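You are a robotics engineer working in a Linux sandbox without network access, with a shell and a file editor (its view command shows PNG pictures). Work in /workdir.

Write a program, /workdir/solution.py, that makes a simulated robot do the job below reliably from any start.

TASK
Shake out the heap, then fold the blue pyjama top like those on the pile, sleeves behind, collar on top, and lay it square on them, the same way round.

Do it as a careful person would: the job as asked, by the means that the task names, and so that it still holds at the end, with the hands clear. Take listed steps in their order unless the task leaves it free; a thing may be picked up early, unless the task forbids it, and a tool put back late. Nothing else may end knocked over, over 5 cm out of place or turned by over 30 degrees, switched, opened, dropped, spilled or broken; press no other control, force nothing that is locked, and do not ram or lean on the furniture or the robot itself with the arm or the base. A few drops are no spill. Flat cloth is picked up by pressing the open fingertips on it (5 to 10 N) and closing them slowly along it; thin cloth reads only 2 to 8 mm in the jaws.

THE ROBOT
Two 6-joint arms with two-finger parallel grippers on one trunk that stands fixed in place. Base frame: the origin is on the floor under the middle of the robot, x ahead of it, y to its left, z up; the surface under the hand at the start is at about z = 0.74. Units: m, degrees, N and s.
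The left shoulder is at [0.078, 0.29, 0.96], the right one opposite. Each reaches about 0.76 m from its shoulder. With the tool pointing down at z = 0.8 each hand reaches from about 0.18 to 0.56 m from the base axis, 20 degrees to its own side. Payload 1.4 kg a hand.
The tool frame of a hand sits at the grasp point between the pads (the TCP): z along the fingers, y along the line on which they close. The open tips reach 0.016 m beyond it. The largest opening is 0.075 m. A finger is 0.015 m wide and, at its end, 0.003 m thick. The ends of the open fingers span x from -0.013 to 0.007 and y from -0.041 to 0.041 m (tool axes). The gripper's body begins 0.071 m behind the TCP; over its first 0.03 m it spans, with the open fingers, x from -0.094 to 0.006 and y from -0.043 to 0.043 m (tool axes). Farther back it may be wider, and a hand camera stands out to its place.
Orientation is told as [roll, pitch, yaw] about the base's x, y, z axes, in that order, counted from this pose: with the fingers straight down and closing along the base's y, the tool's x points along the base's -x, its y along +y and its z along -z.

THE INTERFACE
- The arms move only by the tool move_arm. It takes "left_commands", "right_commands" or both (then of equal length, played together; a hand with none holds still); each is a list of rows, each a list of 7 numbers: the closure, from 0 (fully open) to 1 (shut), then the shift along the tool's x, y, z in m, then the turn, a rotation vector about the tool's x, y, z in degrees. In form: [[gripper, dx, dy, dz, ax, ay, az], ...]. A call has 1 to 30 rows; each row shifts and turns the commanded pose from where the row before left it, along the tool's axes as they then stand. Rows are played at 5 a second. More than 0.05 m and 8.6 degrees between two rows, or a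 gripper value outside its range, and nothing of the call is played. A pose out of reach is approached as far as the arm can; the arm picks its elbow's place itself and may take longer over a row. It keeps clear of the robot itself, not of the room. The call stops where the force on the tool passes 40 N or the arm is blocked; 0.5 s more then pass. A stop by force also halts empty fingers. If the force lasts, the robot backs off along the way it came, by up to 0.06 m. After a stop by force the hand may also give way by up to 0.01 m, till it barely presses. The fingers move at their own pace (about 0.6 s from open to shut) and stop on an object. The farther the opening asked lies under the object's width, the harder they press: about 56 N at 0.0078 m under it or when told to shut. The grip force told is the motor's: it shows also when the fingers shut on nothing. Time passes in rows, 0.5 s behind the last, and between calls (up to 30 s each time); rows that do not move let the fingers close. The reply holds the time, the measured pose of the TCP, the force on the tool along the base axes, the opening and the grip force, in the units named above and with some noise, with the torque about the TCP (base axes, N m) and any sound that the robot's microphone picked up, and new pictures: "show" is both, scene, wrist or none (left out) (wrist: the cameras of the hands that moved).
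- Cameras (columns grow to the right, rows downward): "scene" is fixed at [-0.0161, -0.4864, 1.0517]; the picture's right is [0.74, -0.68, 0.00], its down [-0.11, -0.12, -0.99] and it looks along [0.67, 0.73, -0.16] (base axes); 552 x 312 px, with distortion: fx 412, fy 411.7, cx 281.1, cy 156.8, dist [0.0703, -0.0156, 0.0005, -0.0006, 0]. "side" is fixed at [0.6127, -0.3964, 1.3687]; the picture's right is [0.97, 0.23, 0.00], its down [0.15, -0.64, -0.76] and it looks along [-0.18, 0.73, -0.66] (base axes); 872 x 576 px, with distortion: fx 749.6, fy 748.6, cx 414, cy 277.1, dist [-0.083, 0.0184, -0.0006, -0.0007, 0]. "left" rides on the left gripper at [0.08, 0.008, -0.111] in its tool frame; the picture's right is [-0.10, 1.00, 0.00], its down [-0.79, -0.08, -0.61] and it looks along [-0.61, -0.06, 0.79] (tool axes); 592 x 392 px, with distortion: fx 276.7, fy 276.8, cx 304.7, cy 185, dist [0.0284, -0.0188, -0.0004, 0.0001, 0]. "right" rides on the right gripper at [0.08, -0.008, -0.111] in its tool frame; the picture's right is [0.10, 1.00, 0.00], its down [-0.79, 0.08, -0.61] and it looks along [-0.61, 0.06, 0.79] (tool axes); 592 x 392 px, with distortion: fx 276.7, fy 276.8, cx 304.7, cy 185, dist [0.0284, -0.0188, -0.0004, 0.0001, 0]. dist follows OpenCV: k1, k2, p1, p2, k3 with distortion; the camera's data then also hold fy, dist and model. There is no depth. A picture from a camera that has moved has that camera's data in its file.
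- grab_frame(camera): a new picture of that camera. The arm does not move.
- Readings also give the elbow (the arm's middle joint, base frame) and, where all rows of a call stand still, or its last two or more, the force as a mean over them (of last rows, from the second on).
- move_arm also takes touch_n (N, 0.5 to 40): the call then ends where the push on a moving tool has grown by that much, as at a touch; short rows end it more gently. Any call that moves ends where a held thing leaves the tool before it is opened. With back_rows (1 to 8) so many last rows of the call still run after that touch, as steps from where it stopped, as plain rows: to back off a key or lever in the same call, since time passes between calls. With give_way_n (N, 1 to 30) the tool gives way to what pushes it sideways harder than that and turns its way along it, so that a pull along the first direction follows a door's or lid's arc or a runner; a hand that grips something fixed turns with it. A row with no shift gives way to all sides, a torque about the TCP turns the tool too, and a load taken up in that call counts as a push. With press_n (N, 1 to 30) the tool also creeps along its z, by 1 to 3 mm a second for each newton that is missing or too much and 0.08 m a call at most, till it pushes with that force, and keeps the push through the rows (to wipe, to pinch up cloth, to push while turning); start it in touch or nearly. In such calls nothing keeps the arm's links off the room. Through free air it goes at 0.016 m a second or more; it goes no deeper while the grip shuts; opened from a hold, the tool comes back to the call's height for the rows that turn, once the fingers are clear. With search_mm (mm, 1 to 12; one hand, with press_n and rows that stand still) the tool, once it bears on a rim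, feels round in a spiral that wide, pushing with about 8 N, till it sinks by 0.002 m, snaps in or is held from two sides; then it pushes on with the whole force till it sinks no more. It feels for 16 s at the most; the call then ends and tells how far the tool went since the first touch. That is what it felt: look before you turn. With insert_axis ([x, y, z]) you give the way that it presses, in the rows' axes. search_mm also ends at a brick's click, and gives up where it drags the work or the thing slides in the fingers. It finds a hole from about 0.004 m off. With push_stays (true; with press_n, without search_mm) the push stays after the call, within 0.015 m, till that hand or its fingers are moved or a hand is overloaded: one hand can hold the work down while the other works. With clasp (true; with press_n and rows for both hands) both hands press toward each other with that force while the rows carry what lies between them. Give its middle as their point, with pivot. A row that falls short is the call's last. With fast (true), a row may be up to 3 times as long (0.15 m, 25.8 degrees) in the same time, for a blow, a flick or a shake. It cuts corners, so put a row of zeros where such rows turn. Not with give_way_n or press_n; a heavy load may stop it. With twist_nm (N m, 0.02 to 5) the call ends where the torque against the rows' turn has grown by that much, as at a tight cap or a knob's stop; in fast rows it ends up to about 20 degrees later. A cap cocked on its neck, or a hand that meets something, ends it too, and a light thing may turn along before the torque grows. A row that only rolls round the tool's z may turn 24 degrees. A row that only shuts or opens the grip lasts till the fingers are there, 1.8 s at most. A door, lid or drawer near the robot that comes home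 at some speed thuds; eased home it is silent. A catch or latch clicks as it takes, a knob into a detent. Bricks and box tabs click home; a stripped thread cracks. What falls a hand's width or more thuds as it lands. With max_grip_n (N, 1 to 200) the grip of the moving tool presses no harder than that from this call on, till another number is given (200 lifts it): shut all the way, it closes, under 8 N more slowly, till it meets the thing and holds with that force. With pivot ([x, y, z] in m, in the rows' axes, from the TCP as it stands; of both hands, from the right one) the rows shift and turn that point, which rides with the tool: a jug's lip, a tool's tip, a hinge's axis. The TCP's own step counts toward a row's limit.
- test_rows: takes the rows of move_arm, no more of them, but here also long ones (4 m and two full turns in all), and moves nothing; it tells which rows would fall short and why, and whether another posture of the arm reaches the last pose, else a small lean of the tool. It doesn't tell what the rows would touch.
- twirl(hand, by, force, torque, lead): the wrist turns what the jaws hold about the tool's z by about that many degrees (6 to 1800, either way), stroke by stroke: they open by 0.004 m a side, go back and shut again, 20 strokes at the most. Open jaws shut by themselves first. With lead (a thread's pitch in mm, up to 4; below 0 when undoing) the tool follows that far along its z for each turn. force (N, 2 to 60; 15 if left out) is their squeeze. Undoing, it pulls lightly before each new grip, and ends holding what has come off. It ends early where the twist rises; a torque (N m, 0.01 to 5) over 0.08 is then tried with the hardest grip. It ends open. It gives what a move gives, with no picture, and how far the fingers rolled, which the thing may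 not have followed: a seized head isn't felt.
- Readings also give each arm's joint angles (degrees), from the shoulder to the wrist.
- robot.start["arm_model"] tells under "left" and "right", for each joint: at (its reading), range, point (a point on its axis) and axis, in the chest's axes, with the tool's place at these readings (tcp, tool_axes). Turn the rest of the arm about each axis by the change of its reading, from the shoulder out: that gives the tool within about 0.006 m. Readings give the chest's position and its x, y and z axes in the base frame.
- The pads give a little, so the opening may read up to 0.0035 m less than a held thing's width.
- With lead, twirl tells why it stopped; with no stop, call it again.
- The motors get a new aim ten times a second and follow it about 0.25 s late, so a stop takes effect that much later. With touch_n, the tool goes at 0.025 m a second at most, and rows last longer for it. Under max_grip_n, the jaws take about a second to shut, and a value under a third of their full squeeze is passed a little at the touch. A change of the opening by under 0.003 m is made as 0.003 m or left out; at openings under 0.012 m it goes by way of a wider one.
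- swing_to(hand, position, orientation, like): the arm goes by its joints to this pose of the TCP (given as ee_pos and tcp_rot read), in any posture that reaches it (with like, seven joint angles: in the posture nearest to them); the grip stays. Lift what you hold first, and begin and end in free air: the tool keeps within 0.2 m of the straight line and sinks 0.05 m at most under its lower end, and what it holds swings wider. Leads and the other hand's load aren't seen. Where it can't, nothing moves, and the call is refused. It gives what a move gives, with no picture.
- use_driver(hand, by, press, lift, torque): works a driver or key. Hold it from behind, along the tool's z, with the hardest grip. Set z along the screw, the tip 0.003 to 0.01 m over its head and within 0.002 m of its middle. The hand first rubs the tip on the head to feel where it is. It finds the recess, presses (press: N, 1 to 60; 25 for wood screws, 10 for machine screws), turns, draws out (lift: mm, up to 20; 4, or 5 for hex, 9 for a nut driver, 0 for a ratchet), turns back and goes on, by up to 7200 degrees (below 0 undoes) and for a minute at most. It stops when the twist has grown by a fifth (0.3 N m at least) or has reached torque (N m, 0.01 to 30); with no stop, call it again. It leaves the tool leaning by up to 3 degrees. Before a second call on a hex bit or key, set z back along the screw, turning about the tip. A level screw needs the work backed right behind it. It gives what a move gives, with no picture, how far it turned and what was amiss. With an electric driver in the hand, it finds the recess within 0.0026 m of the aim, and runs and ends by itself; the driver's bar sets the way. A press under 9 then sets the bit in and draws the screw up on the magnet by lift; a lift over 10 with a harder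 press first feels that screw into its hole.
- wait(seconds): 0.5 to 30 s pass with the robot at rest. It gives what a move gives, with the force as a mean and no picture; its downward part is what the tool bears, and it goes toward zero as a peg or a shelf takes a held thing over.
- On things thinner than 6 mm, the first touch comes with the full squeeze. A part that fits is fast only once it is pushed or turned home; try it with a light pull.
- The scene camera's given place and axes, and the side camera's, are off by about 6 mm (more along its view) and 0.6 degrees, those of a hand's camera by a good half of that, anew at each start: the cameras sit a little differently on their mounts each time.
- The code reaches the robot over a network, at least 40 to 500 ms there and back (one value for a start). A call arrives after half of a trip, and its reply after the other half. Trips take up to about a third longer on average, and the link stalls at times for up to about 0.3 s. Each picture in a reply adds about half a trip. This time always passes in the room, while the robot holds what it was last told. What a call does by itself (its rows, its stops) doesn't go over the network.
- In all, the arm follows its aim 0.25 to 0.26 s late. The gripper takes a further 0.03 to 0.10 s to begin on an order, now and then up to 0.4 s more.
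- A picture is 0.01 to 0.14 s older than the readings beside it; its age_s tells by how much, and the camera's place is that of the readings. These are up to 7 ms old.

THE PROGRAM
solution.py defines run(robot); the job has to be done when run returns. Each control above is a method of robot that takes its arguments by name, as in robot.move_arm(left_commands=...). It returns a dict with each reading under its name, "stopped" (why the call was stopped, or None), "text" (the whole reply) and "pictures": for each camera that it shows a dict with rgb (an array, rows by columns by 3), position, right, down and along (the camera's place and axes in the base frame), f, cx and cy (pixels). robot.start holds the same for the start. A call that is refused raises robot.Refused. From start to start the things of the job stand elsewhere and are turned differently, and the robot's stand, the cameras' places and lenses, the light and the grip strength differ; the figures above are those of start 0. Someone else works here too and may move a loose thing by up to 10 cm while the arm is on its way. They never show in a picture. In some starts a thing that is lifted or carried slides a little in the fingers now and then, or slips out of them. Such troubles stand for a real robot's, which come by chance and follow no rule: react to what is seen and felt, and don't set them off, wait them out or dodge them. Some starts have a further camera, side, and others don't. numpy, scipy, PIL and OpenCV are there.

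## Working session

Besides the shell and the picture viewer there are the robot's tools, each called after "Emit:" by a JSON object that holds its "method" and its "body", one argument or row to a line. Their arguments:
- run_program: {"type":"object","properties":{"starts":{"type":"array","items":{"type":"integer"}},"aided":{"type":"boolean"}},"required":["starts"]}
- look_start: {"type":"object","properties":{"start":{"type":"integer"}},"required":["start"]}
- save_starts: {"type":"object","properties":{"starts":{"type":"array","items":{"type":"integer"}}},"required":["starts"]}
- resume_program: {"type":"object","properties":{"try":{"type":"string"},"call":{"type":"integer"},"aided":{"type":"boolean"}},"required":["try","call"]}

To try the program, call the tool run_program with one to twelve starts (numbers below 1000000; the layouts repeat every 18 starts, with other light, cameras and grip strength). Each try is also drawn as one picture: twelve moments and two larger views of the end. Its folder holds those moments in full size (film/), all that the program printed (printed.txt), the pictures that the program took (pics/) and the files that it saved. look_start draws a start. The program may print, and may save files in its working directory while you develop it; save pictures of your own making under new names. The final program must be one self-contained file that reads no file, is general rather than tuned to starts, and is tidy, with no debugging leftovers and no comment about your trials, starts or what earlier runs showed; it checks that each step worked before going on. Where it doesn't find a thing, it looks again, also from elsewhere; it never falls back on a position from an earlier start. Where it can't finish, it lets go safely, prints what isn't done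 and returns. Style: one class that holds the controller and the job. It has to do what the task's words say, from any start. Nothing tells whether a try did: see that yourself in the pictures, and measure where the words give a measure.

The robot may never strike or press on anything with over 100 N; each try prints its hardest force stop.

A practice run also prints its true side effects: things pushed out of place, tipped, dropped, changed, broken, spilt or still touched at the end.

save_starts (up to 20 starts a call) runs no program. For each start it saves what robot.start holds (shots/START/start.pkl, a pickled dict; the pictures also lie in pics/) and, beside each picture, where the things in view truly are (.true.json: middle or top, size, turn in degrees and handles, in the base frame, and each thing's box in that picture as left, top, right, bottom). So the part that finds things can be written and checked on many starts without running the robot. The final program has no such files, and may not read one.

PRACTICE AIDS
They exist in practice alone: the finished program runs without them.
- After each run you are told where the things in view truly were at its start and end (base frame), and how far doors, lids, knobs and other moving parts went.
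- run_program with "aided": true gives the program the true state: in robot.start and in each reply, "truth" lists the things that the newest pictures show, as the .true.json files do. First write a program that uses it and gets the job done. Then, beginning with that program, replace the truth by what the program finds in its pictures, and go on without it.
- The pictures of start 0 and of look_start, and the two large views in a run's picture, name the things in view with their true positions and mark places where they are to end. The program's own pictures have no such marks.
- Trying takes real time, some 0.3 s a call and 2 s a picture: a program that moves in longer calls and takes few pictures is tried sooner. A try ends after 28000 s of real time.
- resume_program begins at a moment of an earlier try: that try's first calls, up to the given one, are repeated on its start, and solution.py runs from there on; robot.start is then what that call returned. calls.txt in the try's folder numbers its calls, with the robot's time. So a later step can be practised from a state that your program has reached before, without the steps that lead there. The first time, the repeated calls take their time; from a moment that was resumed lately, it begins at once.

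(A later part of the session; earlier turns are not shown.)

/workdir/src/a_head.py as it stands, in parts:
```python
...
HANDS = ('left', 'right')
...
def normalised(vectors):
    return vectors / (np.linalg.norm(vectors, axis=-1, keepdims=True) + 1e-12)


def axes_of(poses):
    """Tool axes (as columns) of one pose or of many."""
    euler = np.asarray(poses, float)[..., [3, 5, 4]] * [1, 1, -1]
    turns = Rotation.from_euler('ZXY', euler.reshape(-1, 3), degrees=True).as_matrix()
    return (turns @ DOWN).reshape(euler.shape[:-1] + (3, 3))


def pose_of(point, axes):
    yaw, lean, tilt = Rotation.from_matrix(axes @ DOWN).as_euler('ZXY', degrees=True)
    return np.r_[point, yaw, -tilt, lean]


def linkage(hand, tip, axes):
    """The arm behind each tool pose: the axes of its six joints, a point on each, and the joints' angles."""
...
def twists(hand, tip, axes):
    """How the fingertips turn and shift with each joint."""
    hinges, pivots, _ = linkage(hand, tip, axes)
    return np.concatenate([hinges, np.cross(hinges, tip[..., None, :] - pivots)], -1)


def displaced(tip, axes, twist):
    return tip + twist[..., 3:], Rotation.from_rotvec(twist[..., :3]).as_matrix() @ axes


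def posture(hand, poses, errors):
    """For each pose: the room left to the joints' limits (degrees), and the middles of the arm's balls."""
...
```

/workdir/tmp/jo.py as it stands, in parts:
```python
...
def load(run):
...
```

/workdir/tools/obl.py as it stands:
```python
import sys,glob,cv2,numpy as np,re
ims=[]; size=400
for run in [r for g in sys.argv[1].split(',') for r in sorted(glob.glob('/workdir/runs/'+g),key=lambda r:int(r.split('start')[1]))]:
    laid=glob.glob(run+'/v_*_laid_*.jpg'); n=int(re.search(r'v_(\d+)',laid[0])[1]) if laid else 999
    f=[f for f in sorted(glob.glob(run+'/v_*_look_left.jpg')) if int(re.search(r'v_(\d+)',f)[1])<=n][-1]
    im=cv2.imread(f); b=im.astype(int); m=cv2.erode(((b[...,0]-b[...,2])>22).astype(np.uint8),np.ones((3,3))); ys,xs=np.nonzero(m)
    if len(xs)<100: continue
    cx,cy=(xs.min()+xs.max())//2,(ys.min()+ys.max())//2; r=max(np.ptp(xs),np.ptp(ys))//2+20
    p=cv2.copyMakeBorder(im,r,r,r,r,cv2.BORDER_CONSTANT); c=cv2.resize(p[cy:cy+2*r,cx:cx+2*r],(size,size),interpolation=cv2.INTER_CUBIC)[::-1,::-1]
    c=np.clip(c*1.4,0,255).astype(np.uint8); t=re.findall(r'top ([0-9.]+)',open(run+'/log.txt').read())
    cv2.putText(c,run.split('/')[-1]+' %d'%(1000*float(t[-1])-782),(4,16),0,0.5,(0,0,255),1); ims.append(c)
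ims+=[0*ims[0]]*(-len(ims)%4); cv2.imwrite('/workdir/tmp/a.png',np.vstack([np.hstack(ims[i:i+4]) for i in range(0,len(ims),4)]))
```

```bash
cd /workdir && for r in runs/029_*; do echo -n "$r "; grep TELL $r/log.txt | sed -E 's/.*TELL [0-9]+ (\w+).* top ([0-9.]+).*/\1:\2/' | awk -F: '{printf "%s:%d ", $1, $2*1000-781.5}'; echo; done; python3 tools/corn.py '029_*'; grep -n "STOP\|Not done" runs/029_*/log.txt | cut -c1-60,200-420; python3 tools/top.py '029_*' last
```

```text
runs/029_start102 laid:40 back:40 pat:32 pat:33 pat:33 pat:32 back:32 
runs/029_start103 laid:35 back:34 pat:34 pat:34 pat:33 pat:33 back:33 
runs/029_start104 laid:31 back:30 pat:28 pat:29 pat:28 pat:28 back:28 
runs/029_start105 laid:32 back:32 pat:31 pat:30 pat:29 pat:29 back:29 
runs/029_start106 laid:35 back:34 pat:34 pat:32 pat:32 pat:29 back:29 
runs/029_start107 laid:33 pat:33 pat:32 pat:31 pat:31 back:31 
runs/029_start110 laid:38 back:37 back:37 pat:36 pat:34 pat:34 pat:32 back:32 
runs/029_start112 laid:32 back:33 pat:32 pat:30 pat:30 pat:28 back:28 
runs/029_start114 laid:41 back:40 pat:34 pat:31 pat:30 pat:29 back:29 
runs/029_start116 laid:35 back:34 pat:34 pat:32 pat:32 pat:30 back:30 
runs/029_start117 laid:33 back:33 pat:33 pat:30 pat:30 pat:30 back:30 
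runs/029_start119 laid:38 back:38 pat:33 pat:33 pat:32 pat:32 back:32 
029_start102   FL   80   90 FR   95  -93 NL  -95   89 NR -112  -84 | neck   99 -12 | hem   90  29   77  -8 | slv   3  57  32 -18 | top 32
029_start103   FL   94   86 FR  112  -81 NL -102   87 NR -105  -85 | neck  102  -7 | hem   91  17   83  -8 | slv   7  62  22 -23 | top 33
029_start104   FL   93   91 FR  109  -85 NL -106   91 NR -106  -87 | neck  102   1 | hem   96  33   87  -9 | slv  15  54  14 -39 | top 28
029_start105   FL   87  101 FR  102  -85 NL -101   95 NR -110  -81 | neck  104   4 | hem   89  29   76   0 | slv  22  69  17 -32 | top 29
029_start106   FL   90   89 FR  121  -89 NL -109   86 NR  -91  -87 | neck  111   4 | hem   83  22  120 -27 | slv  56  54  -1 -30 | top 29
029_start107   FL   95   91 FR  105  -81 NL -106   92 NR  -95  -95 | neck  104   8 | hem   84  38   81  -1 | slv   8  60  11 -42 | top 31
029_start110   FL   93   93 FR  111  -87 NL  -99   86 NR -102  -75 | neck  104  -0 | hem  100  46   99  -7 | slv  51  66   9 -37 | top 32
029_start112   FL   95   98 FR  100  -86 NL -102   94 NR -113  -78 | neck   97  -2 | hem   98  53   89 -13 | slv   7  57  29 -12 | top 28
029_start114   FL   87   81 FR   94 -102 NL -104   89 NR -108  -91 | neck   99 -11 | hem   86  25   88 -22 | slv  20  47  -2 -40 | top 29
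029_start116   FL   92   87 FR   89  -94 NL  -95   95 NR -123  -94 | neck   95 -13 | hem   96  32   66  -7 | slv -16  45   7 -37 | top 30
029_start117   FL   92   94 FR   95  -88 NL -107   76 NR -115  -95 | neck  100  -7 | hem   95  26   76 -18 | slv  -8  56  27 -39 | top 30
029_start119   FL   81   91 FR   93  -95 NL -112   71 NR -118  -80 | neck  101 -16 | hem   86  23   69  -8 | slv   8  61  13 -39 | top 32
mean           FL   90   91 FR  102  -89 NL -103   88 NR -108  -86 | neck  102  -4 | hem   91  31   84 -11 | slv  14  57  15 -32 | top 30
std            FL    5    5 FR    9    6 NL    5    7 NR    9    7 | neck    4   7 | hem    5  10   14   8 | slv  20   7  11   9 | top  2
runs/029_start106/log.txt:52:#33 144s carry n21 |l [ 0.247 -out of reach, approached as far as the arm can', 'row 21 (row 21: the arm would meet the other arm; short by 0.007 m and 0.0 degrees)')]
runs/029_start114/log.txt:56:#34 114s carry n21 |l [ 0.26  -ft hand): the arm was blocked (arm near the other arm); the commanded pose is now the measured one []
runs/029_start116/log.txt:53:#33 146s carry n21 |l [ 0.267 -of reach, approached as far as the arm can', 'row 21 (row 21: the arm would meet the other arm; short by 0.007 m and 1.0 degrees)')]
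```

View /workdir/tmp/a.png

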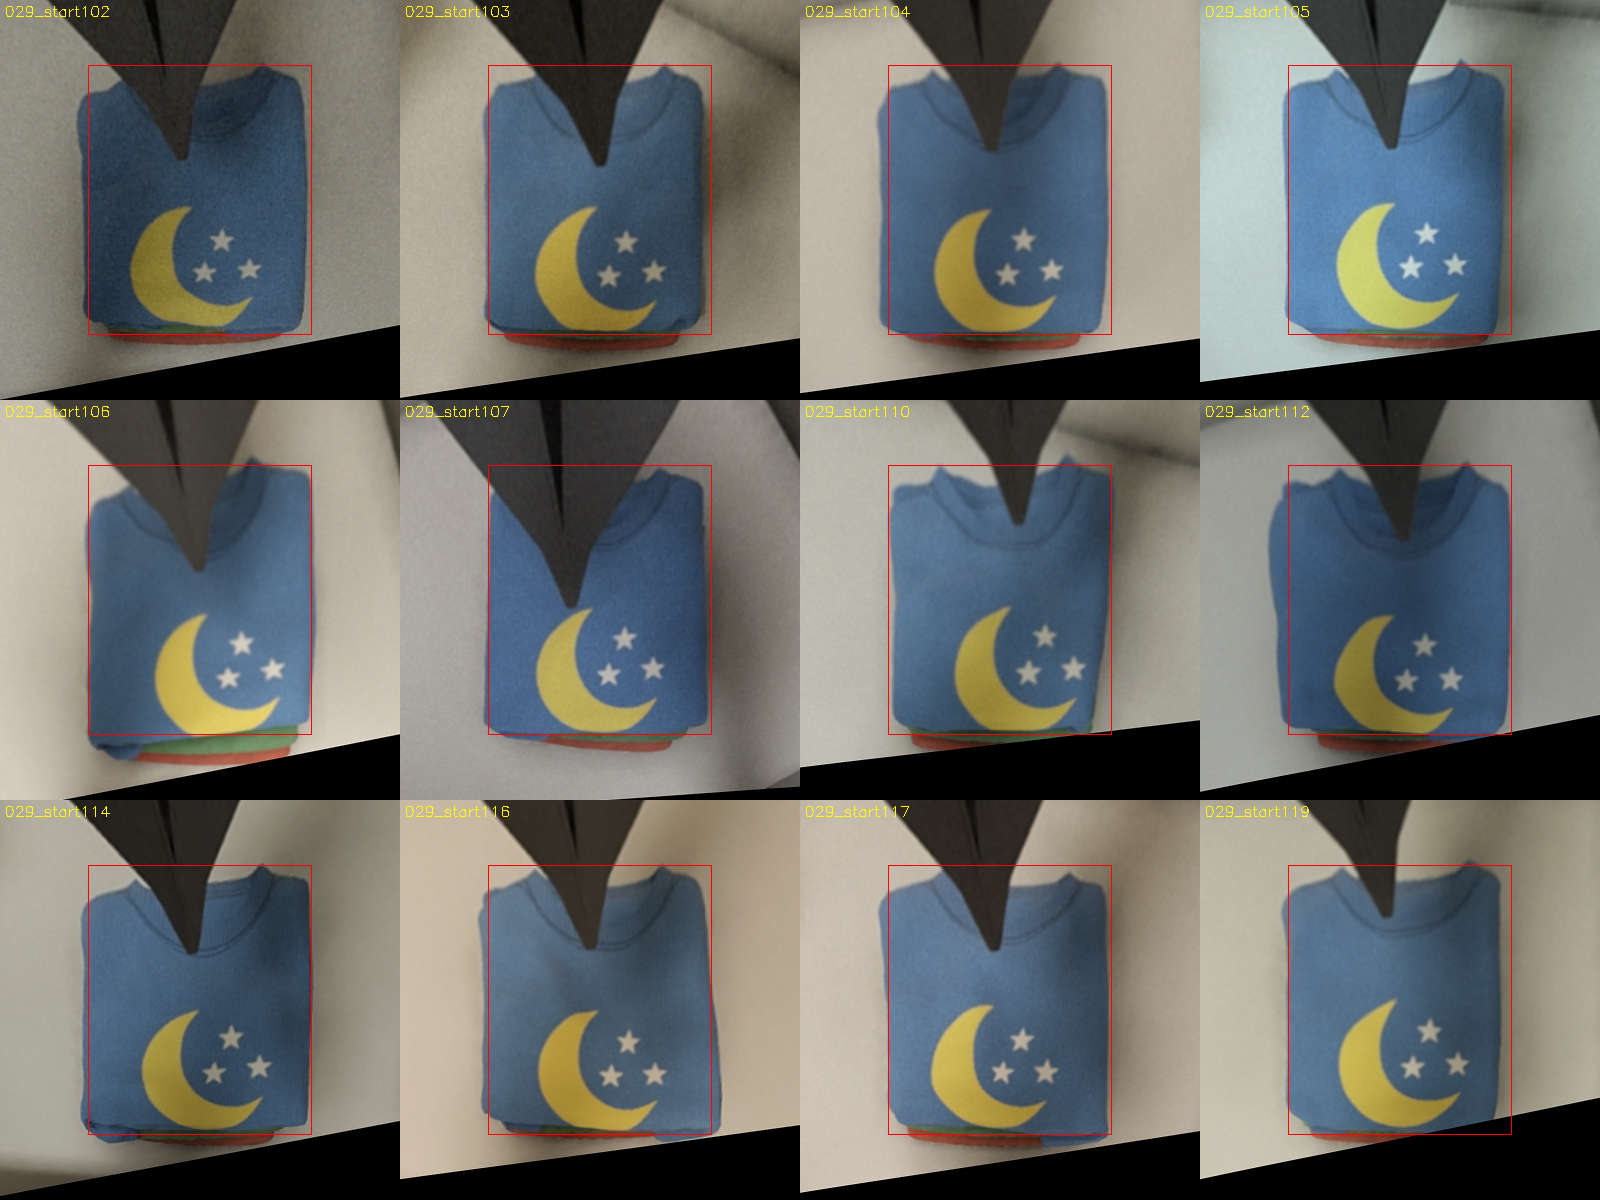

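```bash
cd /workdir && for s in 106 114 116; do grep "carry" runs/029_start$s/log.txt | tail -6 | cut -c1-330; echo; done; python3 tmp/g2.py '029_*'; ls runs/029_start114/*carry*; grep -h "SEE green" runs/029_*/log.txt | sed 's/.*heading=\([-0-9.]*\).*mid/\1/' | paste - - - | head -14
```

```text
#32 139s carry n15 |l [ 0.284 -0.047  1.07 ] [-35.  23. -40.] e[-3.  7. -8.] F2 w6.1 |r [ 0.427 -0.091  1.08 ] [-15.   3.  32.] e[-4. -6. -6.] F-5 w6.1
#33 144s carry n21 |l [ 0.247 -0.368  0.912] [-15.  23. -51.] e[0. 0. 0.] F-0 w6.1 |r [ 0.395 -0.399  0.902] [-14.  -2.  13.] e[0. 0. 0.] F-2 w6.1 STOP None [('left hand out of reach, approached as far as the arm can', 'row 21 (row 21: the arm would meet the other arm; short by 0.007 m and 0.0 degrees)')]
#34 146s carry n1 |l [ 0.252 -0.37   0.9  ] [-13.  22. -50.] e[ 1.  2. -2.] F-0 w6.1 |r [ 0.395 -0.402  0.901] [-12.  -2.  13.] e[-1.  1. -1.] F-0 w6.1
#35 148s carry n6 |l [ 0.251 -0.393  0.972] [-15.  13. -67.] e[ 2. -1. -4.] F-1 w6.1 |r [ 0.394 -0.425  0.975] [-12.   4.  13.] e[ 1. -2. -3.] F-3 w6.1
#36 152s carry n13 |l [ 0.268 -0.27   0.829] [-10.  16. -48.] e[-6.  0. -4.] F-2 w6.1 |r [ 0.414 -0.302  0.834] [-11.  -2.   6.] e[-4. -1.  1.] F0 w6.0
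#37 155s carry n5 |l [ 0.281 -0.225  0.808] [-10.  12. -40.] e[-0. -1.  2.] F-2 w6.0 |r [ 0.425 -0.256  0.805] [-10.  -2.   4.] e[-1. -1. -1.] F1 w6.0

#33 109s carry n16 |l [ 0.236 -0.031  1.072] [-26.  22. -40.] e[-7. 12. -6.] F2 w4.1 |r [ 0.398 -0.06   1.082] [-7.  1. 37.] e[  2. -10.  -4.] F2 w5.5
#34 114s carry n21 |l [ 0.26  -0.345  0.908] [ -6.  24. -52.] e[0. 0. 0.] F-1 w4.1 |r [ 0.412 -0.342  0.903] [-4. -6. 13.] e[0. 0. 0.] F-0 w5.5 STOP stopped in row 21 (left hand): the arm was blocked (arm near the other arm); the commanded pose is now the measured one []
#35 116s carry n2 |l [ 0.26  -0.359  0.901] [ -6.  23. -62.] e[-2.  4. -1.] F1 w4.1 |r [ 0.412 -0.368  0.903] [-5. -3. 12.] e[-3.  2.  1.] F-1 w5.5
#36 118s carry n6 |l [ 0.264 -0.383  0.978] [-11.  17. -75.] e[ 2. -1.  2.] F-0 w4.1 |r [ 0.416 -0.39   0.976] [-5.  8. 15.] e[ 1. -1. -2.] F-3 w5.5
#37 121s carry n13 |l [ 0.267 -0.264  0.836] [ -2.  17. -47.] e[ 1. -5.  3.] F-2 w3.8 |r [ 0.422 -0.263  0.837] [-3. -5.  7.] e[2. 2. 4.] F1 w5.5
#38 123s carry n5 |l [ 0.267 -0.216  0.806] [ -2.  12. -30.] e[ 0. -4.  0.] F-2 w3.8 |r [ 0.419 -0.223  0.804] [-2. -8. 11.] e[-0. -4. -2.] F0 w5.5

#32 139s carry n16 |l [ 0.255 -0.031  1.074] [-27.  22. -39.] e[-7. 11. -4.] F1 w4.7 |r [ 0.409 -0.061  1.078] [-9. -6. 46.] e[-1. -9. -8.] F1 w5.1
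#33 146s carry n21 |l [ 0.267 -0.355  0.906] [ -6.  22. -53.] e[0. 0. 0.] F0 w4.7 |r [ 0.419 -0.37   0.903] [-6. -5. 10.] e[0. 0. 0.] F-1 w5.1 STOP None [('left hand out of reach, approached as far as the arm can', 'row 21 (row 21: the arm would meet the other arm; short by 0.007 m and 1.0 degrees)')]
#34 148s carry n2 |l [ 0.275 -0.359  0.896] [ -5.  20. -61.] e[ 2.  3. -6.] F3 w4.7 |r [ 0.419 -0.371  0.899] [-5. -4.  9.] e[-2.  2. -3.] F0 w5.1
#35 151s carry n6 |l [ 0.275 -0.385  0.984] [-13.  17. -72.] e[ 2. -3.  8.] F0 w4.3 |r [ 0.422 -0.39   0.976] [-4.  6.  3.] e[ 2.  2. -2.] F-3 w5.1
#36 156s carry n13 |l [ 0.276 -0.269  0.84 ] [ -3.  17. -50.] e[ -5. -11.   7.] F-2 w4.3 |r [ 0.424 -0.271  0.836] [ -3. -14.   4.] e[-4. -3.  3.] F-1 w5.1
#37 159s carry n5 |l [ 0.284 -0.214  0.807] [ -3.  13. -36.] e[ 3. -2.  1.] F-1 w4.3 |r [ 0.429 -0.223  0.805] [ -3. -15.   3.] e[ 0. -2. -1.] F2 w5.1

029_start102  111 119 102  70  59  47  52  92  96     | 158 169 152 131 126 112  67  96 120    
029_start103  135 129 135  93  64  31  60  75  90     | 154 139 177 132  98  53  63  58  91    
029_start104  192 186 213 177 151 112 141 145 165     | 203 197 232 197 172 133 129 126 159    
029_start105  174 161 194 153 121  78 112 113 136     | 197 183 222 183 153 110 117 112 144    
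029_start106  105 118  80  51  48  44  33  84  84STOP | 103 117  77  50  49  47  38  89  89     | 128 136 130  99  86  68  23  51  75    
029_start107  157 156 171 143 130 107 119 142 152     | 162 156 187 152 128  95  96 106 127    
029_start110  202 188 233 193 161 116 151 147 170     | 225 216 256 221 195 154 150 145 178    
029_start112  189 178 216 178 150 111 142 145 166     | 222 221 244 215 196 162 144 147 179    
029_start114  109 122  66  40  42  43  55 104 100STOP | 135 158  76  65  77  83  72 122 124     | 147 163 124 103 101  92  40  77  98    
029_start116  107 120  70  41  38  37  42  91  89STOP | 129 148  83  65  70  71  61 108 112     | 129 136 129  98  84  65  25  52  76    
029_start117  184 173 212 174 145 106 130 132 156     | 206 199 231 197 174 137 130 130 163    
029_start119  196 189 220 182 154 111 128 123 152     | 196 186 230 191 160 116 117 106 143    
runs/029_start114/v_032_carry_scene.jpg
runs/029_start114/v_032_carry_side.jpg
runs/029_start114/v_033_carry_scene.jpg
runs/029_start114/v_033_carry_side.jpg
runs/029_start114/v_034_carry_scene.jpg
runs/029_start114/v_034_carry_side.jpg
runs/029_start114/v_035_carry_scene.jpg
runs/029_start114/v_035_carry_side.jpg
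runs/029_start114/v_036_carry_scene.jpg
runs/029_start114/v_036_carry_side.jpg
runs/029_start114/v_037_carry_scene.jpg
runs/029_start114/v_037_carry_side.jpg
runs/029_start114/v_038_carry_scene.jpg
runs/029_start114/v_038_carry_side.jpg
-10.727 [ 0.326 -0.507]	-11.336 [ 0.327 -0.508]	-11.427 [ 0.363 -0.318]
20.384 [ 0.467 -0.385]	20.814 [ 0.468 -0.388]	0.544 [ 0.44  -0.238]
-19.944 [ 0.453 -0.479]	-20.382 [ 0.455 -0.481]	-24.251 [ 0.468 -0.297]
0.511 [ 0.474 -0.345]	0.338 [ 0.476 -0.347]	-14.440 [ 0.46  -0.257]
-9.375 [ 0.344 -0.509]	-10.618 [ 0.342 -0.51 ]	-9.143 [ 0.358 -0.312]
-32.960 [ 0.388 -0.321]	-34.110 [ 0.389 -0.327]	10.354 [ 0.523 -0.419]
9.203 [ 0.525 -0.418]	-22.154 [ 0.486 -0.263]	-19.660 [ 0.449 -0.499]
-20.172 [ 0.454 -0.501]	-24.927 [ 0.47  -0.295]	5.350 [ 0.35  -0.391]
5.028 [ 0.348 -0.395]	0.451 [ 0.358 -0.286]	10.336 [ 0.378 -0.428]
8.820 [ 0.376 -0.43 ]	-0.951 [ 0.369 -0.288]	3.211 [ 0.484 -0.403]
2.920 [ 0.484 -0.406]	-20.325 [ 0.462 -0.274]	-7.189 [ 0.514 -0.391]
-6.966 [ 0.518 -0.394]	-17.937 [ 0.504 -0.268]	
```

```bash
cd /workdir && python3 - <<'E'
import cv2,numpy as np
a=[cv2.resize(cv2.imread(f'runs/029_start{s}/v_{n:03d}_carry_{c}.jpg'),(800,500)) for s,n in ((114,34),(116,33)) for c in ('side','scene')]
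cv2.imwrite('tmp/a.png',np.clip(np.vstack([np.hstack(a[:2]),np.hstack(a[2:])])*1.3,0,255).astype(np.uint8))
E
grep -n -i "blocked\|meet" runs/029_start114/calls.txt | cut -c1-600; python3 - <<'E'
import pickle
s=pickle.load(open('/workdir/shots/0/start.pkl','rb')); print(s['arm_model']['right'])
E
```

```text
{'at': [42.18, 13.45, 0.0, 83.11, 83.01, 89.58, 41.68], 'range': [[-148.0, 173.0], [-88.0, 118.0], [0.0, 0.0], [2.0, 175.0], [-88.0, 88.0], [2.0, 178.0], [-118.0, 118.0]], 'point': [[0.06, -0.3, -0.0409], [0.0748, -0.2866, 0.0], [0.0748, -0.2866, 0.0], [0.1203, -0.2453, 0.2568], [0.3058, -0.0773, 0.2884], [0.3355, -0.0504, 0.2147], [0.3062, -0.0766, 0.1791]], 'axis': [[0.0, 0.0, 1.0], [-0.6714, 0.7411, 0.0], [0.0, 0.0, 0.0], [-0.6714, 0.7411, 0.0], [-0.6714, 0.7411, 0.0], [-0.741, -0.6714, -0.0075], [0.0006, 0.0105, -0.9999]], 'slides': [False, False, False, False, False, False, False], 'tcp': [0.2623, -0.0756, 0.0481], 'tool_axes': [[-1.0, -0.0087, -0.0007], [-0.0087, 0.9999, 0.0105], [0.0006, 0.0105, -0.9999]]}
```

View /workdir/tmp/a.png

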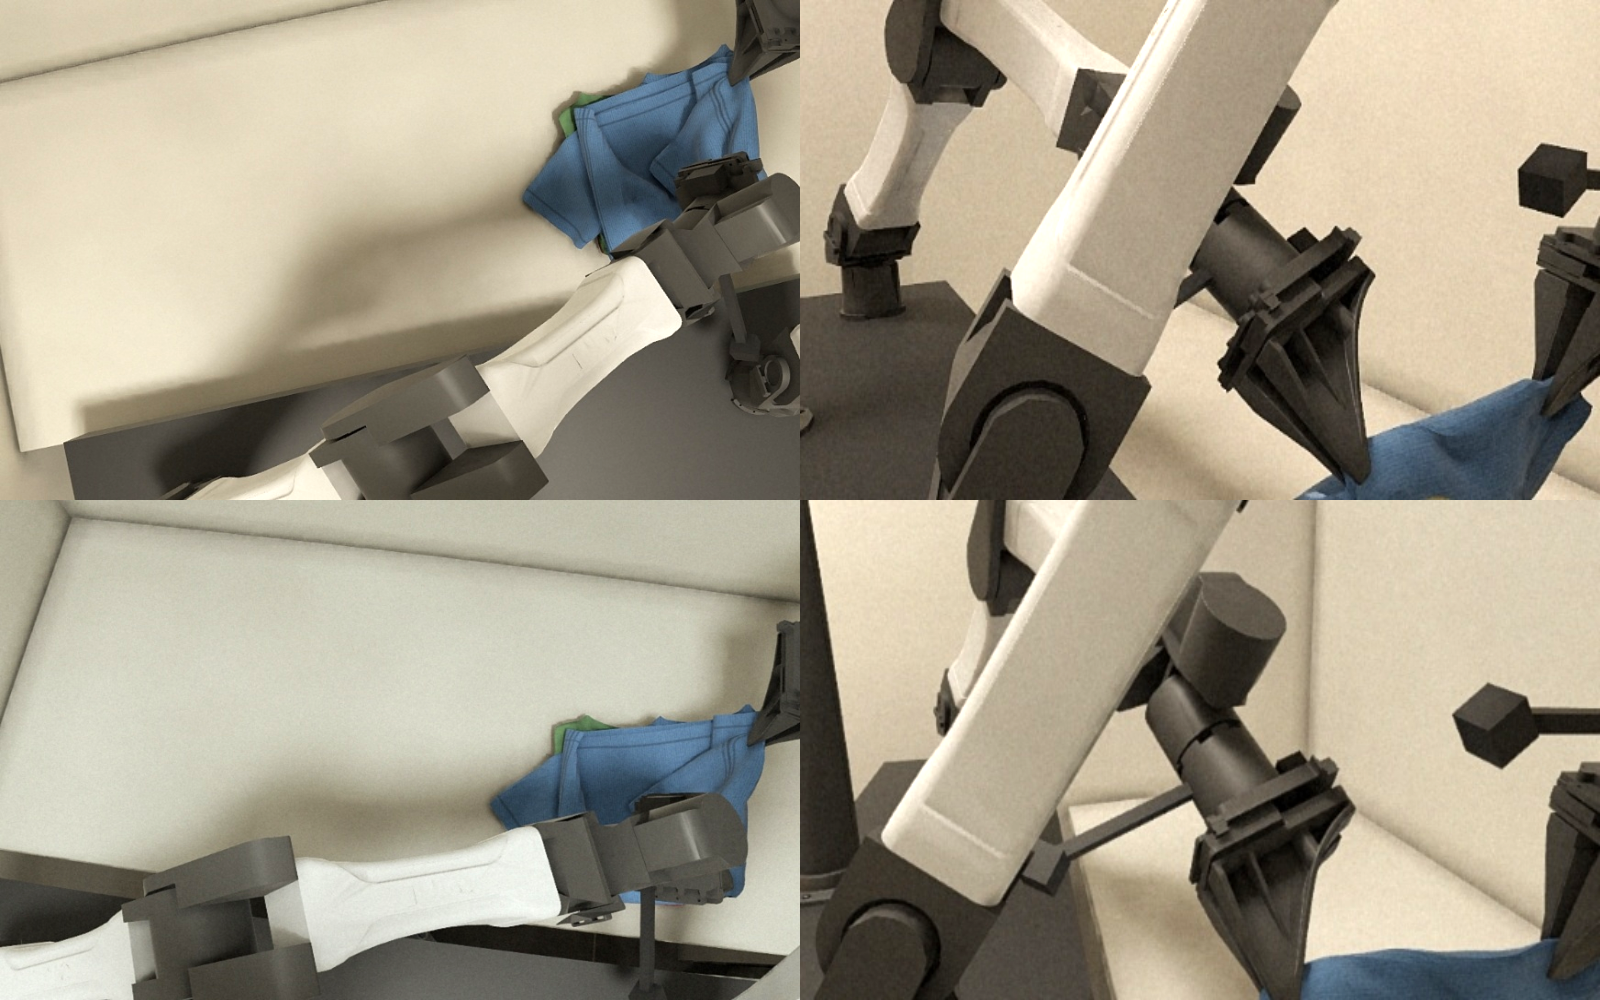

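```bash
cd /workdir && cat > tmp/g3.py <<'E'
import sys,re,glob,pickle,numpy as np
sys.path.insert(0,'/workdir'); from solution import *
np.set_printoptions(precision=3,suppress=True)
for run in [r for g in sys.argv[1].split(',') for r in sorted(glob.glob('/workdir/runs/'+g),key=lambda r:int(r.split('start')[1]))]:
    T=[l for l in open(run+'/log.txt').read().split('\n') if '|l' in l and '|r' in l]; k=max(i for i,l in enumerate(T) if ' pinch n6' in l)
    E=[e for e in pickle.load(open(run+'/log.pkl','rb')) if e[0]=='views'][-1][3]
    for l in [l for l in T[k:] if ' carry' in l][2:-2]:
        P=[np.r_[np.array(a.split(),float),np.array(b.split(),float)] for a,b in re.findall(r'\|[lr] \[([^]]*)\] \[([^]]*)\]',l)]
        B=[];L=[]
        for h,p in zip(HANDS,P):
            ax=axes_of(p); t,a=displaced(p[:3],ax,-E[h][:6]@twists(h,p[:3],ax)); B.append(posture(h,pose_of(t,a),0*E[h][:6])[1]); L.append(linkage(h,t,a))
        sh,el=L[1][1][1],L[1][1][2]; side=L[1][0][1]; along=normalised(el-sh); F=np.array([np.cross(side,along),side,along])
        if P[0][0]<0.29: print(run.split('/')[-1].ljust(13),'cam',(1000*F@(B[0][13]-sh)).round(),'kn8',(1000*F@(B[0][8]-sh)).round(),'kn9',(1000*F@(B[0][9]-sh)).round(),'wr',(1000*F@(B[0][7]-sh)).round(),P[0],'STOP' if 'STOP' in l else '')
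E
python3 tmp/g3.py '027_*,028_*,029_*'
```

```text
027_start75   cam [55. 75. 42.] kn8 [ 67. 127. 209.] kn9 [ 42. 166. 177.] wr [ 19. 197. 153.] [  0.257  -0.381   0.913 -20.     24.    -53.   ] 
027_start75   cam [46. 97. 65.] kn8 [ 87. 164. 219.] kn9 [ 58. 198. 184.] wr [ 34. 226. 159.] [  0.261  -0.379   0.957 -23.     23.    -62.   ] 
027_start79   cam [49. 44. 28.] kn8 [ 52. 106. 183.] kn9 [ 37. 151. 152.] wr [ 23. 188. 129.] [  0.269  -0.363   0.903  -6.     23.    -56.   ] 
027_start79   cam [48. 63. 62.] kn8 [ 96. 138. 198.] kn9 [ 82. 177. 160.] wr [ 70. 209. 130.] [  0.273  -0.376   0.963  -9.     17.    -73.   ] 
027_start88   cam [34. 49. 32.] kn8 [ 61. 113. 186.] kn9 [ 37. 155. 156.] wr [ 16. 189. 134.] [  0.253  -0.368   0.913 -13.     23.    -53.   ] STOP
027_start88   cam [32. 48. 31.] kn8 [ 55. 115. 185.] kn9 [ 30. 156. 155.] wr [  9. 190. 133.] [  0.253  -0.367   0.912 -12.     23.    -52.   ] STOP
027_start88   cam [48. 48.  8.] kn8 [ 84. 129. 150.] kn9 [ 59. 166. 116.] wr [ 37. 197.  91.] [  0.25   -0.385   0.896 -14.     22.    -60.   ] 
027_start88   cam [31. 66. 79.] kn8 [ 79. 149. 212.] kn9 [ 58. 182. 171.] wr [ 40. 209. 140.] [  0.256  -0.399   0.975 -16.     15.    -71.   ] 
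027_start89   cam [ 94. 115.  44.] kn8 [149. 134. 216.] kn9 [125. 174. 184.] wr [104. 207. 161.] [  0.253  -0.351   0.905 -36.     23.    -58.   ] 
027_start89   cam [ 74. 117.  87.] kn8 [130. 150. 253.] kn9 [110. 187. 215.] wr [ 92. 217. 186.] [  0.258  -0.362   0.971 -42.     29.    -66.   ] 
028_start91   cam [47. 68. 42.] kn8 [ 58. 133. 202.] kn9 [ 36. 170. 165.] wr [ 16. 199. 137.] [  0.247  -0.389   0.909 -23.     24.    -56.   ] 
028_start91   cam [38. 88. 72.] kn8 [ 84. 164. 217.] kn9 [ 58. 196. 179.] wr [ 35. 223. 150.] [  0.253  -0.388   0.962 -25.     23.    -65.   ] 
028_start93   cam [56. 81. 30.] kn8 [ 89. 131. 197.] kn9 [ 59. 169. 168.] wr [ 33. 200. 147.] [  0.251  -0.378   0.913 -23.     25.    -52.   ] 
028_start93   cam [38. 99. 63.] kn8 [ 80. 165. 219.] kn9 [ 50. 199. 186.] wr [ 23. 227. 161.] [  0.256  -0.375   0.963 -25.     25.    -60.   ] 
028_start96   cam [38. 57. 12.] kn8 [ 55. 111. 171.] kn9 [ 35. 157. 145.] wr [ 18. 194. 126.] [  0.253  -0.352   0.914  -7.     23.    -55.   ] STOP
028_start96   cam [60. 51. -7.] kn8 [ 79. 123. 141.] kn9 [ 60. 165. 109.] wr [ 43. 200.  85.] [  0.258  -0.37    0.892  -5.     20.    -62.   ] 
028_start96   cam [39. 64. 62.] kn8 [ 89. 143. 196.] kn9 [ 71. 180. 157.] wr [ 55. 210. 128.] [  0.26   -0.386   0.985 -11.     16.    -75.   ] 
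028_start97   cam [29. 50. 35.] kn8 [ 46. 104. 195.] kn9 [ 25. 149. 168.] wr [  6. 185. 148.] [  0.256  -0.36    0.912 -10.     24.    -51.   ] 
028_start97   cam [25. 86. 63.] kn8 [ 75. 161. 204.] kn9 [ 53. 198. 167.] wr [ 33. 229. 140.] [  0.26   -0.359   0.962 -13.     19.    -67.   ] 
028_start98   cam [40. 46. 25.] kn8 [ 39. 107. 183.] kn9 [ 21. 151. 152.] wr [  5. 187. 129.] [  0.262  -0.364   0.91   -9.     23.    -55.   ] STOP
028_start98   cam [59. 56. 14.] kn8 [ 70. 127. 165.] kn9 [ 53. 169. 131.] wr [ 37. 203. 105.] [  0.269  -0.364   0.894  -7.     19.    -61.   ] 
028_start98   cam [33. 60. 83.] kn8 [ 80. 133. 225.] kn9 [ 60. 172. 190.] wr [ 41. 204. 163.] [  0.27   -0.379   0.985 -11.     16.    -68.   ] 
028_start100  cam [59. 71. 68.] kn8 [ 49. 129. 233.] kn9 [ 32. 168. 196.] wr [ 16. 199. 168.] [  0.281  -0.371   0.908 -20.     24.    -53.   ] 
028_start100  cam [42. 78. 95.] kn8 [ 55. 149. 253.] kn9 [ 35. 186. 215.] wr [ 16. 216. 187.] [  0.287  -0.369   0.964 -20.     26.    -58.   ] 
029_start102  cam [57. 66. 41.] kn8 [ 71. 117. 206.] kn9 [ 45. 157. 177.] wr [ 21. 190. 155.] [  0.255  -0.381   0.915 -17.     24.    -51.   ] 
029_start102  cam [56. 95. 58.] kn8 [112. 170. 198.] kn9 [ 84. 203. 161.] wr [ 59. 229. 134.] [  0.253  -0.391   0.964 -22.     20.    -69.   ] 
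029_start106  cam [27. 49. 31.] kn8 [ 57. 110. 188.] kn9 [ 31. 151. 159.] wr [  9. 185. 138.] [  0.247  -0.368   0.912 -15.     23.    -51.   ] STOP
029_start106  cam [37. 45. 26.] kn8 [ 64. 106. 183.] kn9 [ 38. 148. 154.] wr [ 15. 181. 134.] [  0.252  -0.37    0.9   -13.     22.    -50.   ] 
029_start106  cam [25. 66. 81.] kn8 [ 79. 144. 218.] kn9 [ 55. 178. 180.] wr [ 33. 206. 151.] [  0.251  -0.393   0.972 -15.     13.    -67.   ] 
029_start107  cam [ 87. 137.  51.] kn8 [150. 143. 228.] kn9 [120. 183. 201.] wr [ 95. 215. 182.] [  0.256  -0.331   0.903 -40.     24.    -52.   ] 
029_start107  cam [ 69. 127.  97.] kn8 [127. 153. 266.] kn9 [104. 190. 230.] wr [ 84. 221. 203.] [  0.26   -0.353   0.97  -44.     30.    -63.   ] 
029_start114  cam [44. 55. 15.] kn8 [ 56. 101. 177.] kn9 [ 37. 149. 153.] wr [ 20. 187. 136.] [  0.26   -0.345   0.908  -6.     24.    -52.   ] STOP
029_start114  cam [55. 54. -2.] kn8 [ 72. 124. 148.] kn9 [ 55. 168. 117.] wr [ 40. 204.  94.] [  0.26   -0.359   0.901  -6.     23.    -62.   ] 
029_start114  cam [43. 68. 55.] kn8 [ 93. 152. 186.] kn9 [ 73. 188. 147.] wr [ 56. 217. 117.] [  0.264  -0.383   0.978 -11.     17.    -75.   ] 
029_start116  cam [43. 46. 26.] kn8 [ 47. 103. 185.] kn9 [ 28. 149. 157.] wr [ 11. 186. 136.] [  0.267  -0.355   0.906  -6.     22.    -53.   ] STOP
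029_start116  cam [62. 51. 17.] kn8 [ 73. 121. 167.] kn9 [ 58. 165. 134.] wr [ 43. 200. 110.] [  0.275  -0.359   0.896  -5.     20.    -61.   ] 
029_start116  cam [47. 55. 81.] kn8 [100. 126. 220.] kn9 [ 83. 165. 183.] wr [ 68. 198. 155.] [  0.275  -0.385   0.984 -13.     17.    -72.   ] 
```

```bash
cd /workdir && grep -H "SLIDE" runs/02[789]_*/log.txt | awk -F: '!s[$1]++' | sed 's/runs.//;s/.log.txt//' | while read l; do r=${l%%:*}; echo "$((${r##*start} % 18)) $l  got $(grep -A12 -m1 SLIDE runs/$r/log.txt | grep -m1 'SEE green' | sed 's/.*heading=\([-0-9.]*\).*mid/\1/')"; done | sort -n
```

```text
0 027_start72:  SLIDE [ 0.453 -0.4  ] 9 -> [ 0.44 -0.26] -10  got -10.111 [ 0.45  -0.264]
0 028_start90:  SLIDE [ 0.451 -0.401] 8 -> [ 0.44  -0.261] -10  got -13.139 [ 0.45  -0.269]
1 028_start91:  SLIDE [ 0.355 -0.414] -21 -> [ 0.379 -0.317] -21  got -16.926 [ 0.371 -0.327]
2 027_start74:  SLIDE [ 0.524 -0.42 ] 10 -> [ 0.463 -0.261] -12  got -19.825 [ 0.48  -0.263]
2 028_start92:  SLIDE [ 0.525 -0.417] 10 -> [ 0.464 -0.258] -12  got -16.928 [ 0.481 -0.261]
2 029_start110:  SLIDE [ 0.525 -0.418] 9 -> [ 0.466 -0.259] -13  got -22.154 [ 0.486 -0.263]
3 027_start75:  SLIDE [ 0.362 -0.406] -9 -> [ 0.38  -0.307] -18  got -14.305 [ 0.377 -0.311]
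3 028_start93:  SLIDE [ 0.362 -0.408] -8 -> [ 0.38  -0.309] -18  got -15.098 [ 0.378 -0.312]
4 027_start76:  SLIDE [ 0.456 -0.498] -20 -> [ 0.447 -0.288] -20  got -24.662 [ 0.469 -0.289]
4 028_start94:  SLIDE [ 0.454 -0.499] -19 -> [ 0.445 -0.289] -19  got -25.072 [ 0.468 -0.292]
4 029_start112:  SLIDE [ 0.454 -0.501] -20 -> [ 0.448 -0.291] -20  got -24.927 [ 0.47  -0.295]
5 027_start77:  SLIDE [ 0.428 -0.466] 1 -> [ 0.422 -0.296] -18  got -8.280 [ 0.414 -0.295]
5 028_start95:  SLIDE [ 0.428 -0.466] 1 -> [ 0.421 -0.297] -18  got -9.443 [ 0.413 -0.292]
6 028_start96:  SLIDE [ 0.347 -0.394] 5 -> [ 0.379 -0.288] -9  got -1.298 [ 0.361 -0.286]
6 029_start114:  SLIDE [ 0.348 -0.395] 5 -> [ 0.379 -0.289] -9  got 0.451 [ 0.358 -0.286]
7 027_start79:  SLIDE [ 0.361 -0.406] 10 -> [ 0.38  -0.277] -7  got -0.653 [ 0.368 -0.276]
7 028_start97:  SLIDE [ 0.36  -0.404] 10 -> [ 0.38  -0.275] -7  got -3.375 [ 0.367 -0.272]
8 028_start98:  SLIDE [ 0.375 -0.426] 9 -> [ 0.38  -0.286] -9  got -2.713 [ 0.371 -0.282]
8 029_start116:  SLIDE [ 0.376 -0.43 ] 9 -> [ 0.38 -0.29] -9  got -0.951 [ 0.369 -0.288]
9 027_start81:  SLIDE [ 0.484 -0.407] 2 -> [ 0.447 -0.272] -16  got -24.186 [ 0.462 -0.278]
9 028_start99:  SLIDE [ 0.484 -0.406] 2 -> [ 0.45  -0.281] -15  got -22.609 [ 0.465 -0.282]
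9 029_start117:  SLIDE [ 0.484 -0.406] 3 -> [ 0.446 -0.271] -15  got -20.325 [ 0.462 -0.274]
10 028_start100:  SLIDE [ 0.4   -0.408] -2 -> [ 0.4   -0.298] -16  got -12.217 [ 0.399 -0.298]
11 027_start83:  SLIDE [ 0.519 -0.393] -8 -> [ 0.499 -0.265] -18  got -19.250 [ 0.506 -0.265]
11 028_start101:  SLIDE [ 0.518 -0.394] -8 -> [ 0.498 -0.265] -18  got -18.554 [ 0.509 -0.267]
11 029_start119:  SLIDE [ 0.518 -0.394] -7 -> [ 0.497 -0.266] -18  got -17.937 [ 0.504 -0.268]
12 029_start102:  SLIDE [ 0.327 -0.508] -11 -> [ 0.378 -0.314] -18  got -11.427 [ 0.363 -0.318]
13 027_start85:  SLIDE [ 0.469 -0.387] 21 -> [ 0.441 -0.24 ] 1  got -3.070 [ 0.446 -0.242]
13 029_start103:  SLIDE [ 0.468 -0.388] 21 -> [ 0.44 -0.24] 1  got 0.544 [ 0.44  -0.238]
14 029_start104:  SLIDE [ 0.455 -0.481] -20 -> [ 0.45  -0.291] -20  got -24.251 [ 0.468 -0.297]
15 027_start87:  SLIDE [ 0.475 -0.352] 1 -> [ 0.449 -0.266] -11  got -15.814 [ 0.463 -0.266]
15 029_start105:  SLIDE [ 0.476 -0.347] 0 -> [ 0.45 -0.26] -11  got -14.440 [ 0.46  -0.257]
16 027_start88:  SLIDE [ 0.342 -0.511] -11 -> [ 0.378 -0.314] -18  got -7.983 [ 0.359 -0.312]
16 029_start106:  SLIDE [ 0.342 -0.51 ] -11 -> [ 0.377 -0.313] -18  got -9.143 [ 0.358 -0.312]
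```

```bash
cd /workdir && grep -h " n5 |r.* T" runs/029_*/log.txt | cut -c1-130 | awk 'NR%2==0' | head -24; python3 tools/obl.py '029_*'
```

```text
#54 180s  n5 |r [ 0.29  -0.429  0.795] [79.  0.  1.] e[0. 0. 3.] F3 w60.0 T-0.02
#64 193s  n5 |r [ 0.393 -0.449  0.791] [80.  0.  0.] e[0. 0. 3.] F6 w60.0 T-0.11
#54 196s  n5 |r [ 0.394 -0.334  0.79 ] [115.  -1.   0.] e[0. 0. 3.] F5 w60.0 T0.01
#64 210s  n5 |r [ 0.482 -0.283  0.789] [118.  -0.   1.] e[0. 0. 3.] F6 w60.0 T-0.08
#54 207s  n5 |r [ 0.412 -0.391  0.79 ] [75.  0.  0.] e[0. 0. 3.] F2 w60.1 T-0.01
#64 222s  n5 |r [ 0.514 -0.418  0.789] [75.  0.  1.] e[0. 0. 3.] F4 w60.1 T-0.10
#54 213s  n5 |r [ 0.417 -0.271  0.792] [94. -0.  0.] e[0. 0. 3.] F4 w60.0 T-0.02
#64 230s  n5 |r [ 0.521 -0.264  0.79 ] [94. -0.  0.] e[0. 0. 3.] F7 w60.0 T-0.15
#55 194s  n5 |r [ 0.279 -0.424  0.791] [77. -1.  0.] e[0. 0. 3.] F3 w60.3 T0.01
#65 208s  n5 |r [ 0.381 -0.449  0.789] [78. -1.  0.] e[0. 0. 3.] F5 w60.5 T-0.04
#43 154s  n5 |r [ 0.385 -0.239  0.794] [56. -1.  1.] e[0. 0. 3.] F5 w59.8 T-0.03
#53 168s  n5 |r [ 0.472 -0.296  0.792] [56. -0.  1.] e[0. 0. 3.] F4 w59.8 T-0.05
#60 218s  n5 |r [ 0.44  -0.352  0.79 ] [103.   0.   1.] e[0. 0. 3.] F3 w60.0 T-0.04
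#70 232s  n5 |r [ 0.542 -0.325  0.788] [103.  -0.   1.] e[0. 0. 3.] F6 w60.0 T-0.16
#54 162s  n5 |r [ 0.421 -0.416  0.791] [73.  1.  1.] e[0. 0. 3.] F5 w59.8 T0.06
#64 174s  n5 |r [ 0.521 -0.444  0.789] [73.  0.  0.] e[0. 0. 3.] F6 w59.8 T-0.12
#56 159s  n5 |r [ 0.298 -0.329  0.793] [95. -1.  1.] e[0. 0. 3.] F3 w60.0 T-0.00
#66 170s  n5 |r [ 0.401 -0.316  0.792] [96. -0.  0.] e[0. 0. 3.] F5 w60.0 T-0.07
#55 203s  n5 |r [ 0.316 -0.356  0.791] [92. -1.  1.] e[0. 0. 3.] F4 w60.1 T-0.02
#65 219s  n5 |r [ 0.424 -0.353  0.788] [92. -1.  1.] e[0. 0. 3.] F5 w60.1 T-0.07
#58 190s  n5 |r [ 0.413 -0.334  0.793] [99. -1.  1.] e[0. 0. 3.] F6 w59.9 T-0.03
#68 202s  n5 |r [ 0.518 -0.314  0.79 ] [100.  -0.   0.] e[0. 0. 3.] F7 w59.9 T-0.10
#55 205s  n5 |r [ 0.453 -0.321  0.794] [93. -0.  1.] e[0. 0. 3.] F4 w60.4 T-0.05
#65 220s  n5 |r [ 0.554 -0.315  0.79 ] [93. -0.  1.] e[0. 0. 3.] F6 w60.4 T-0.13
```

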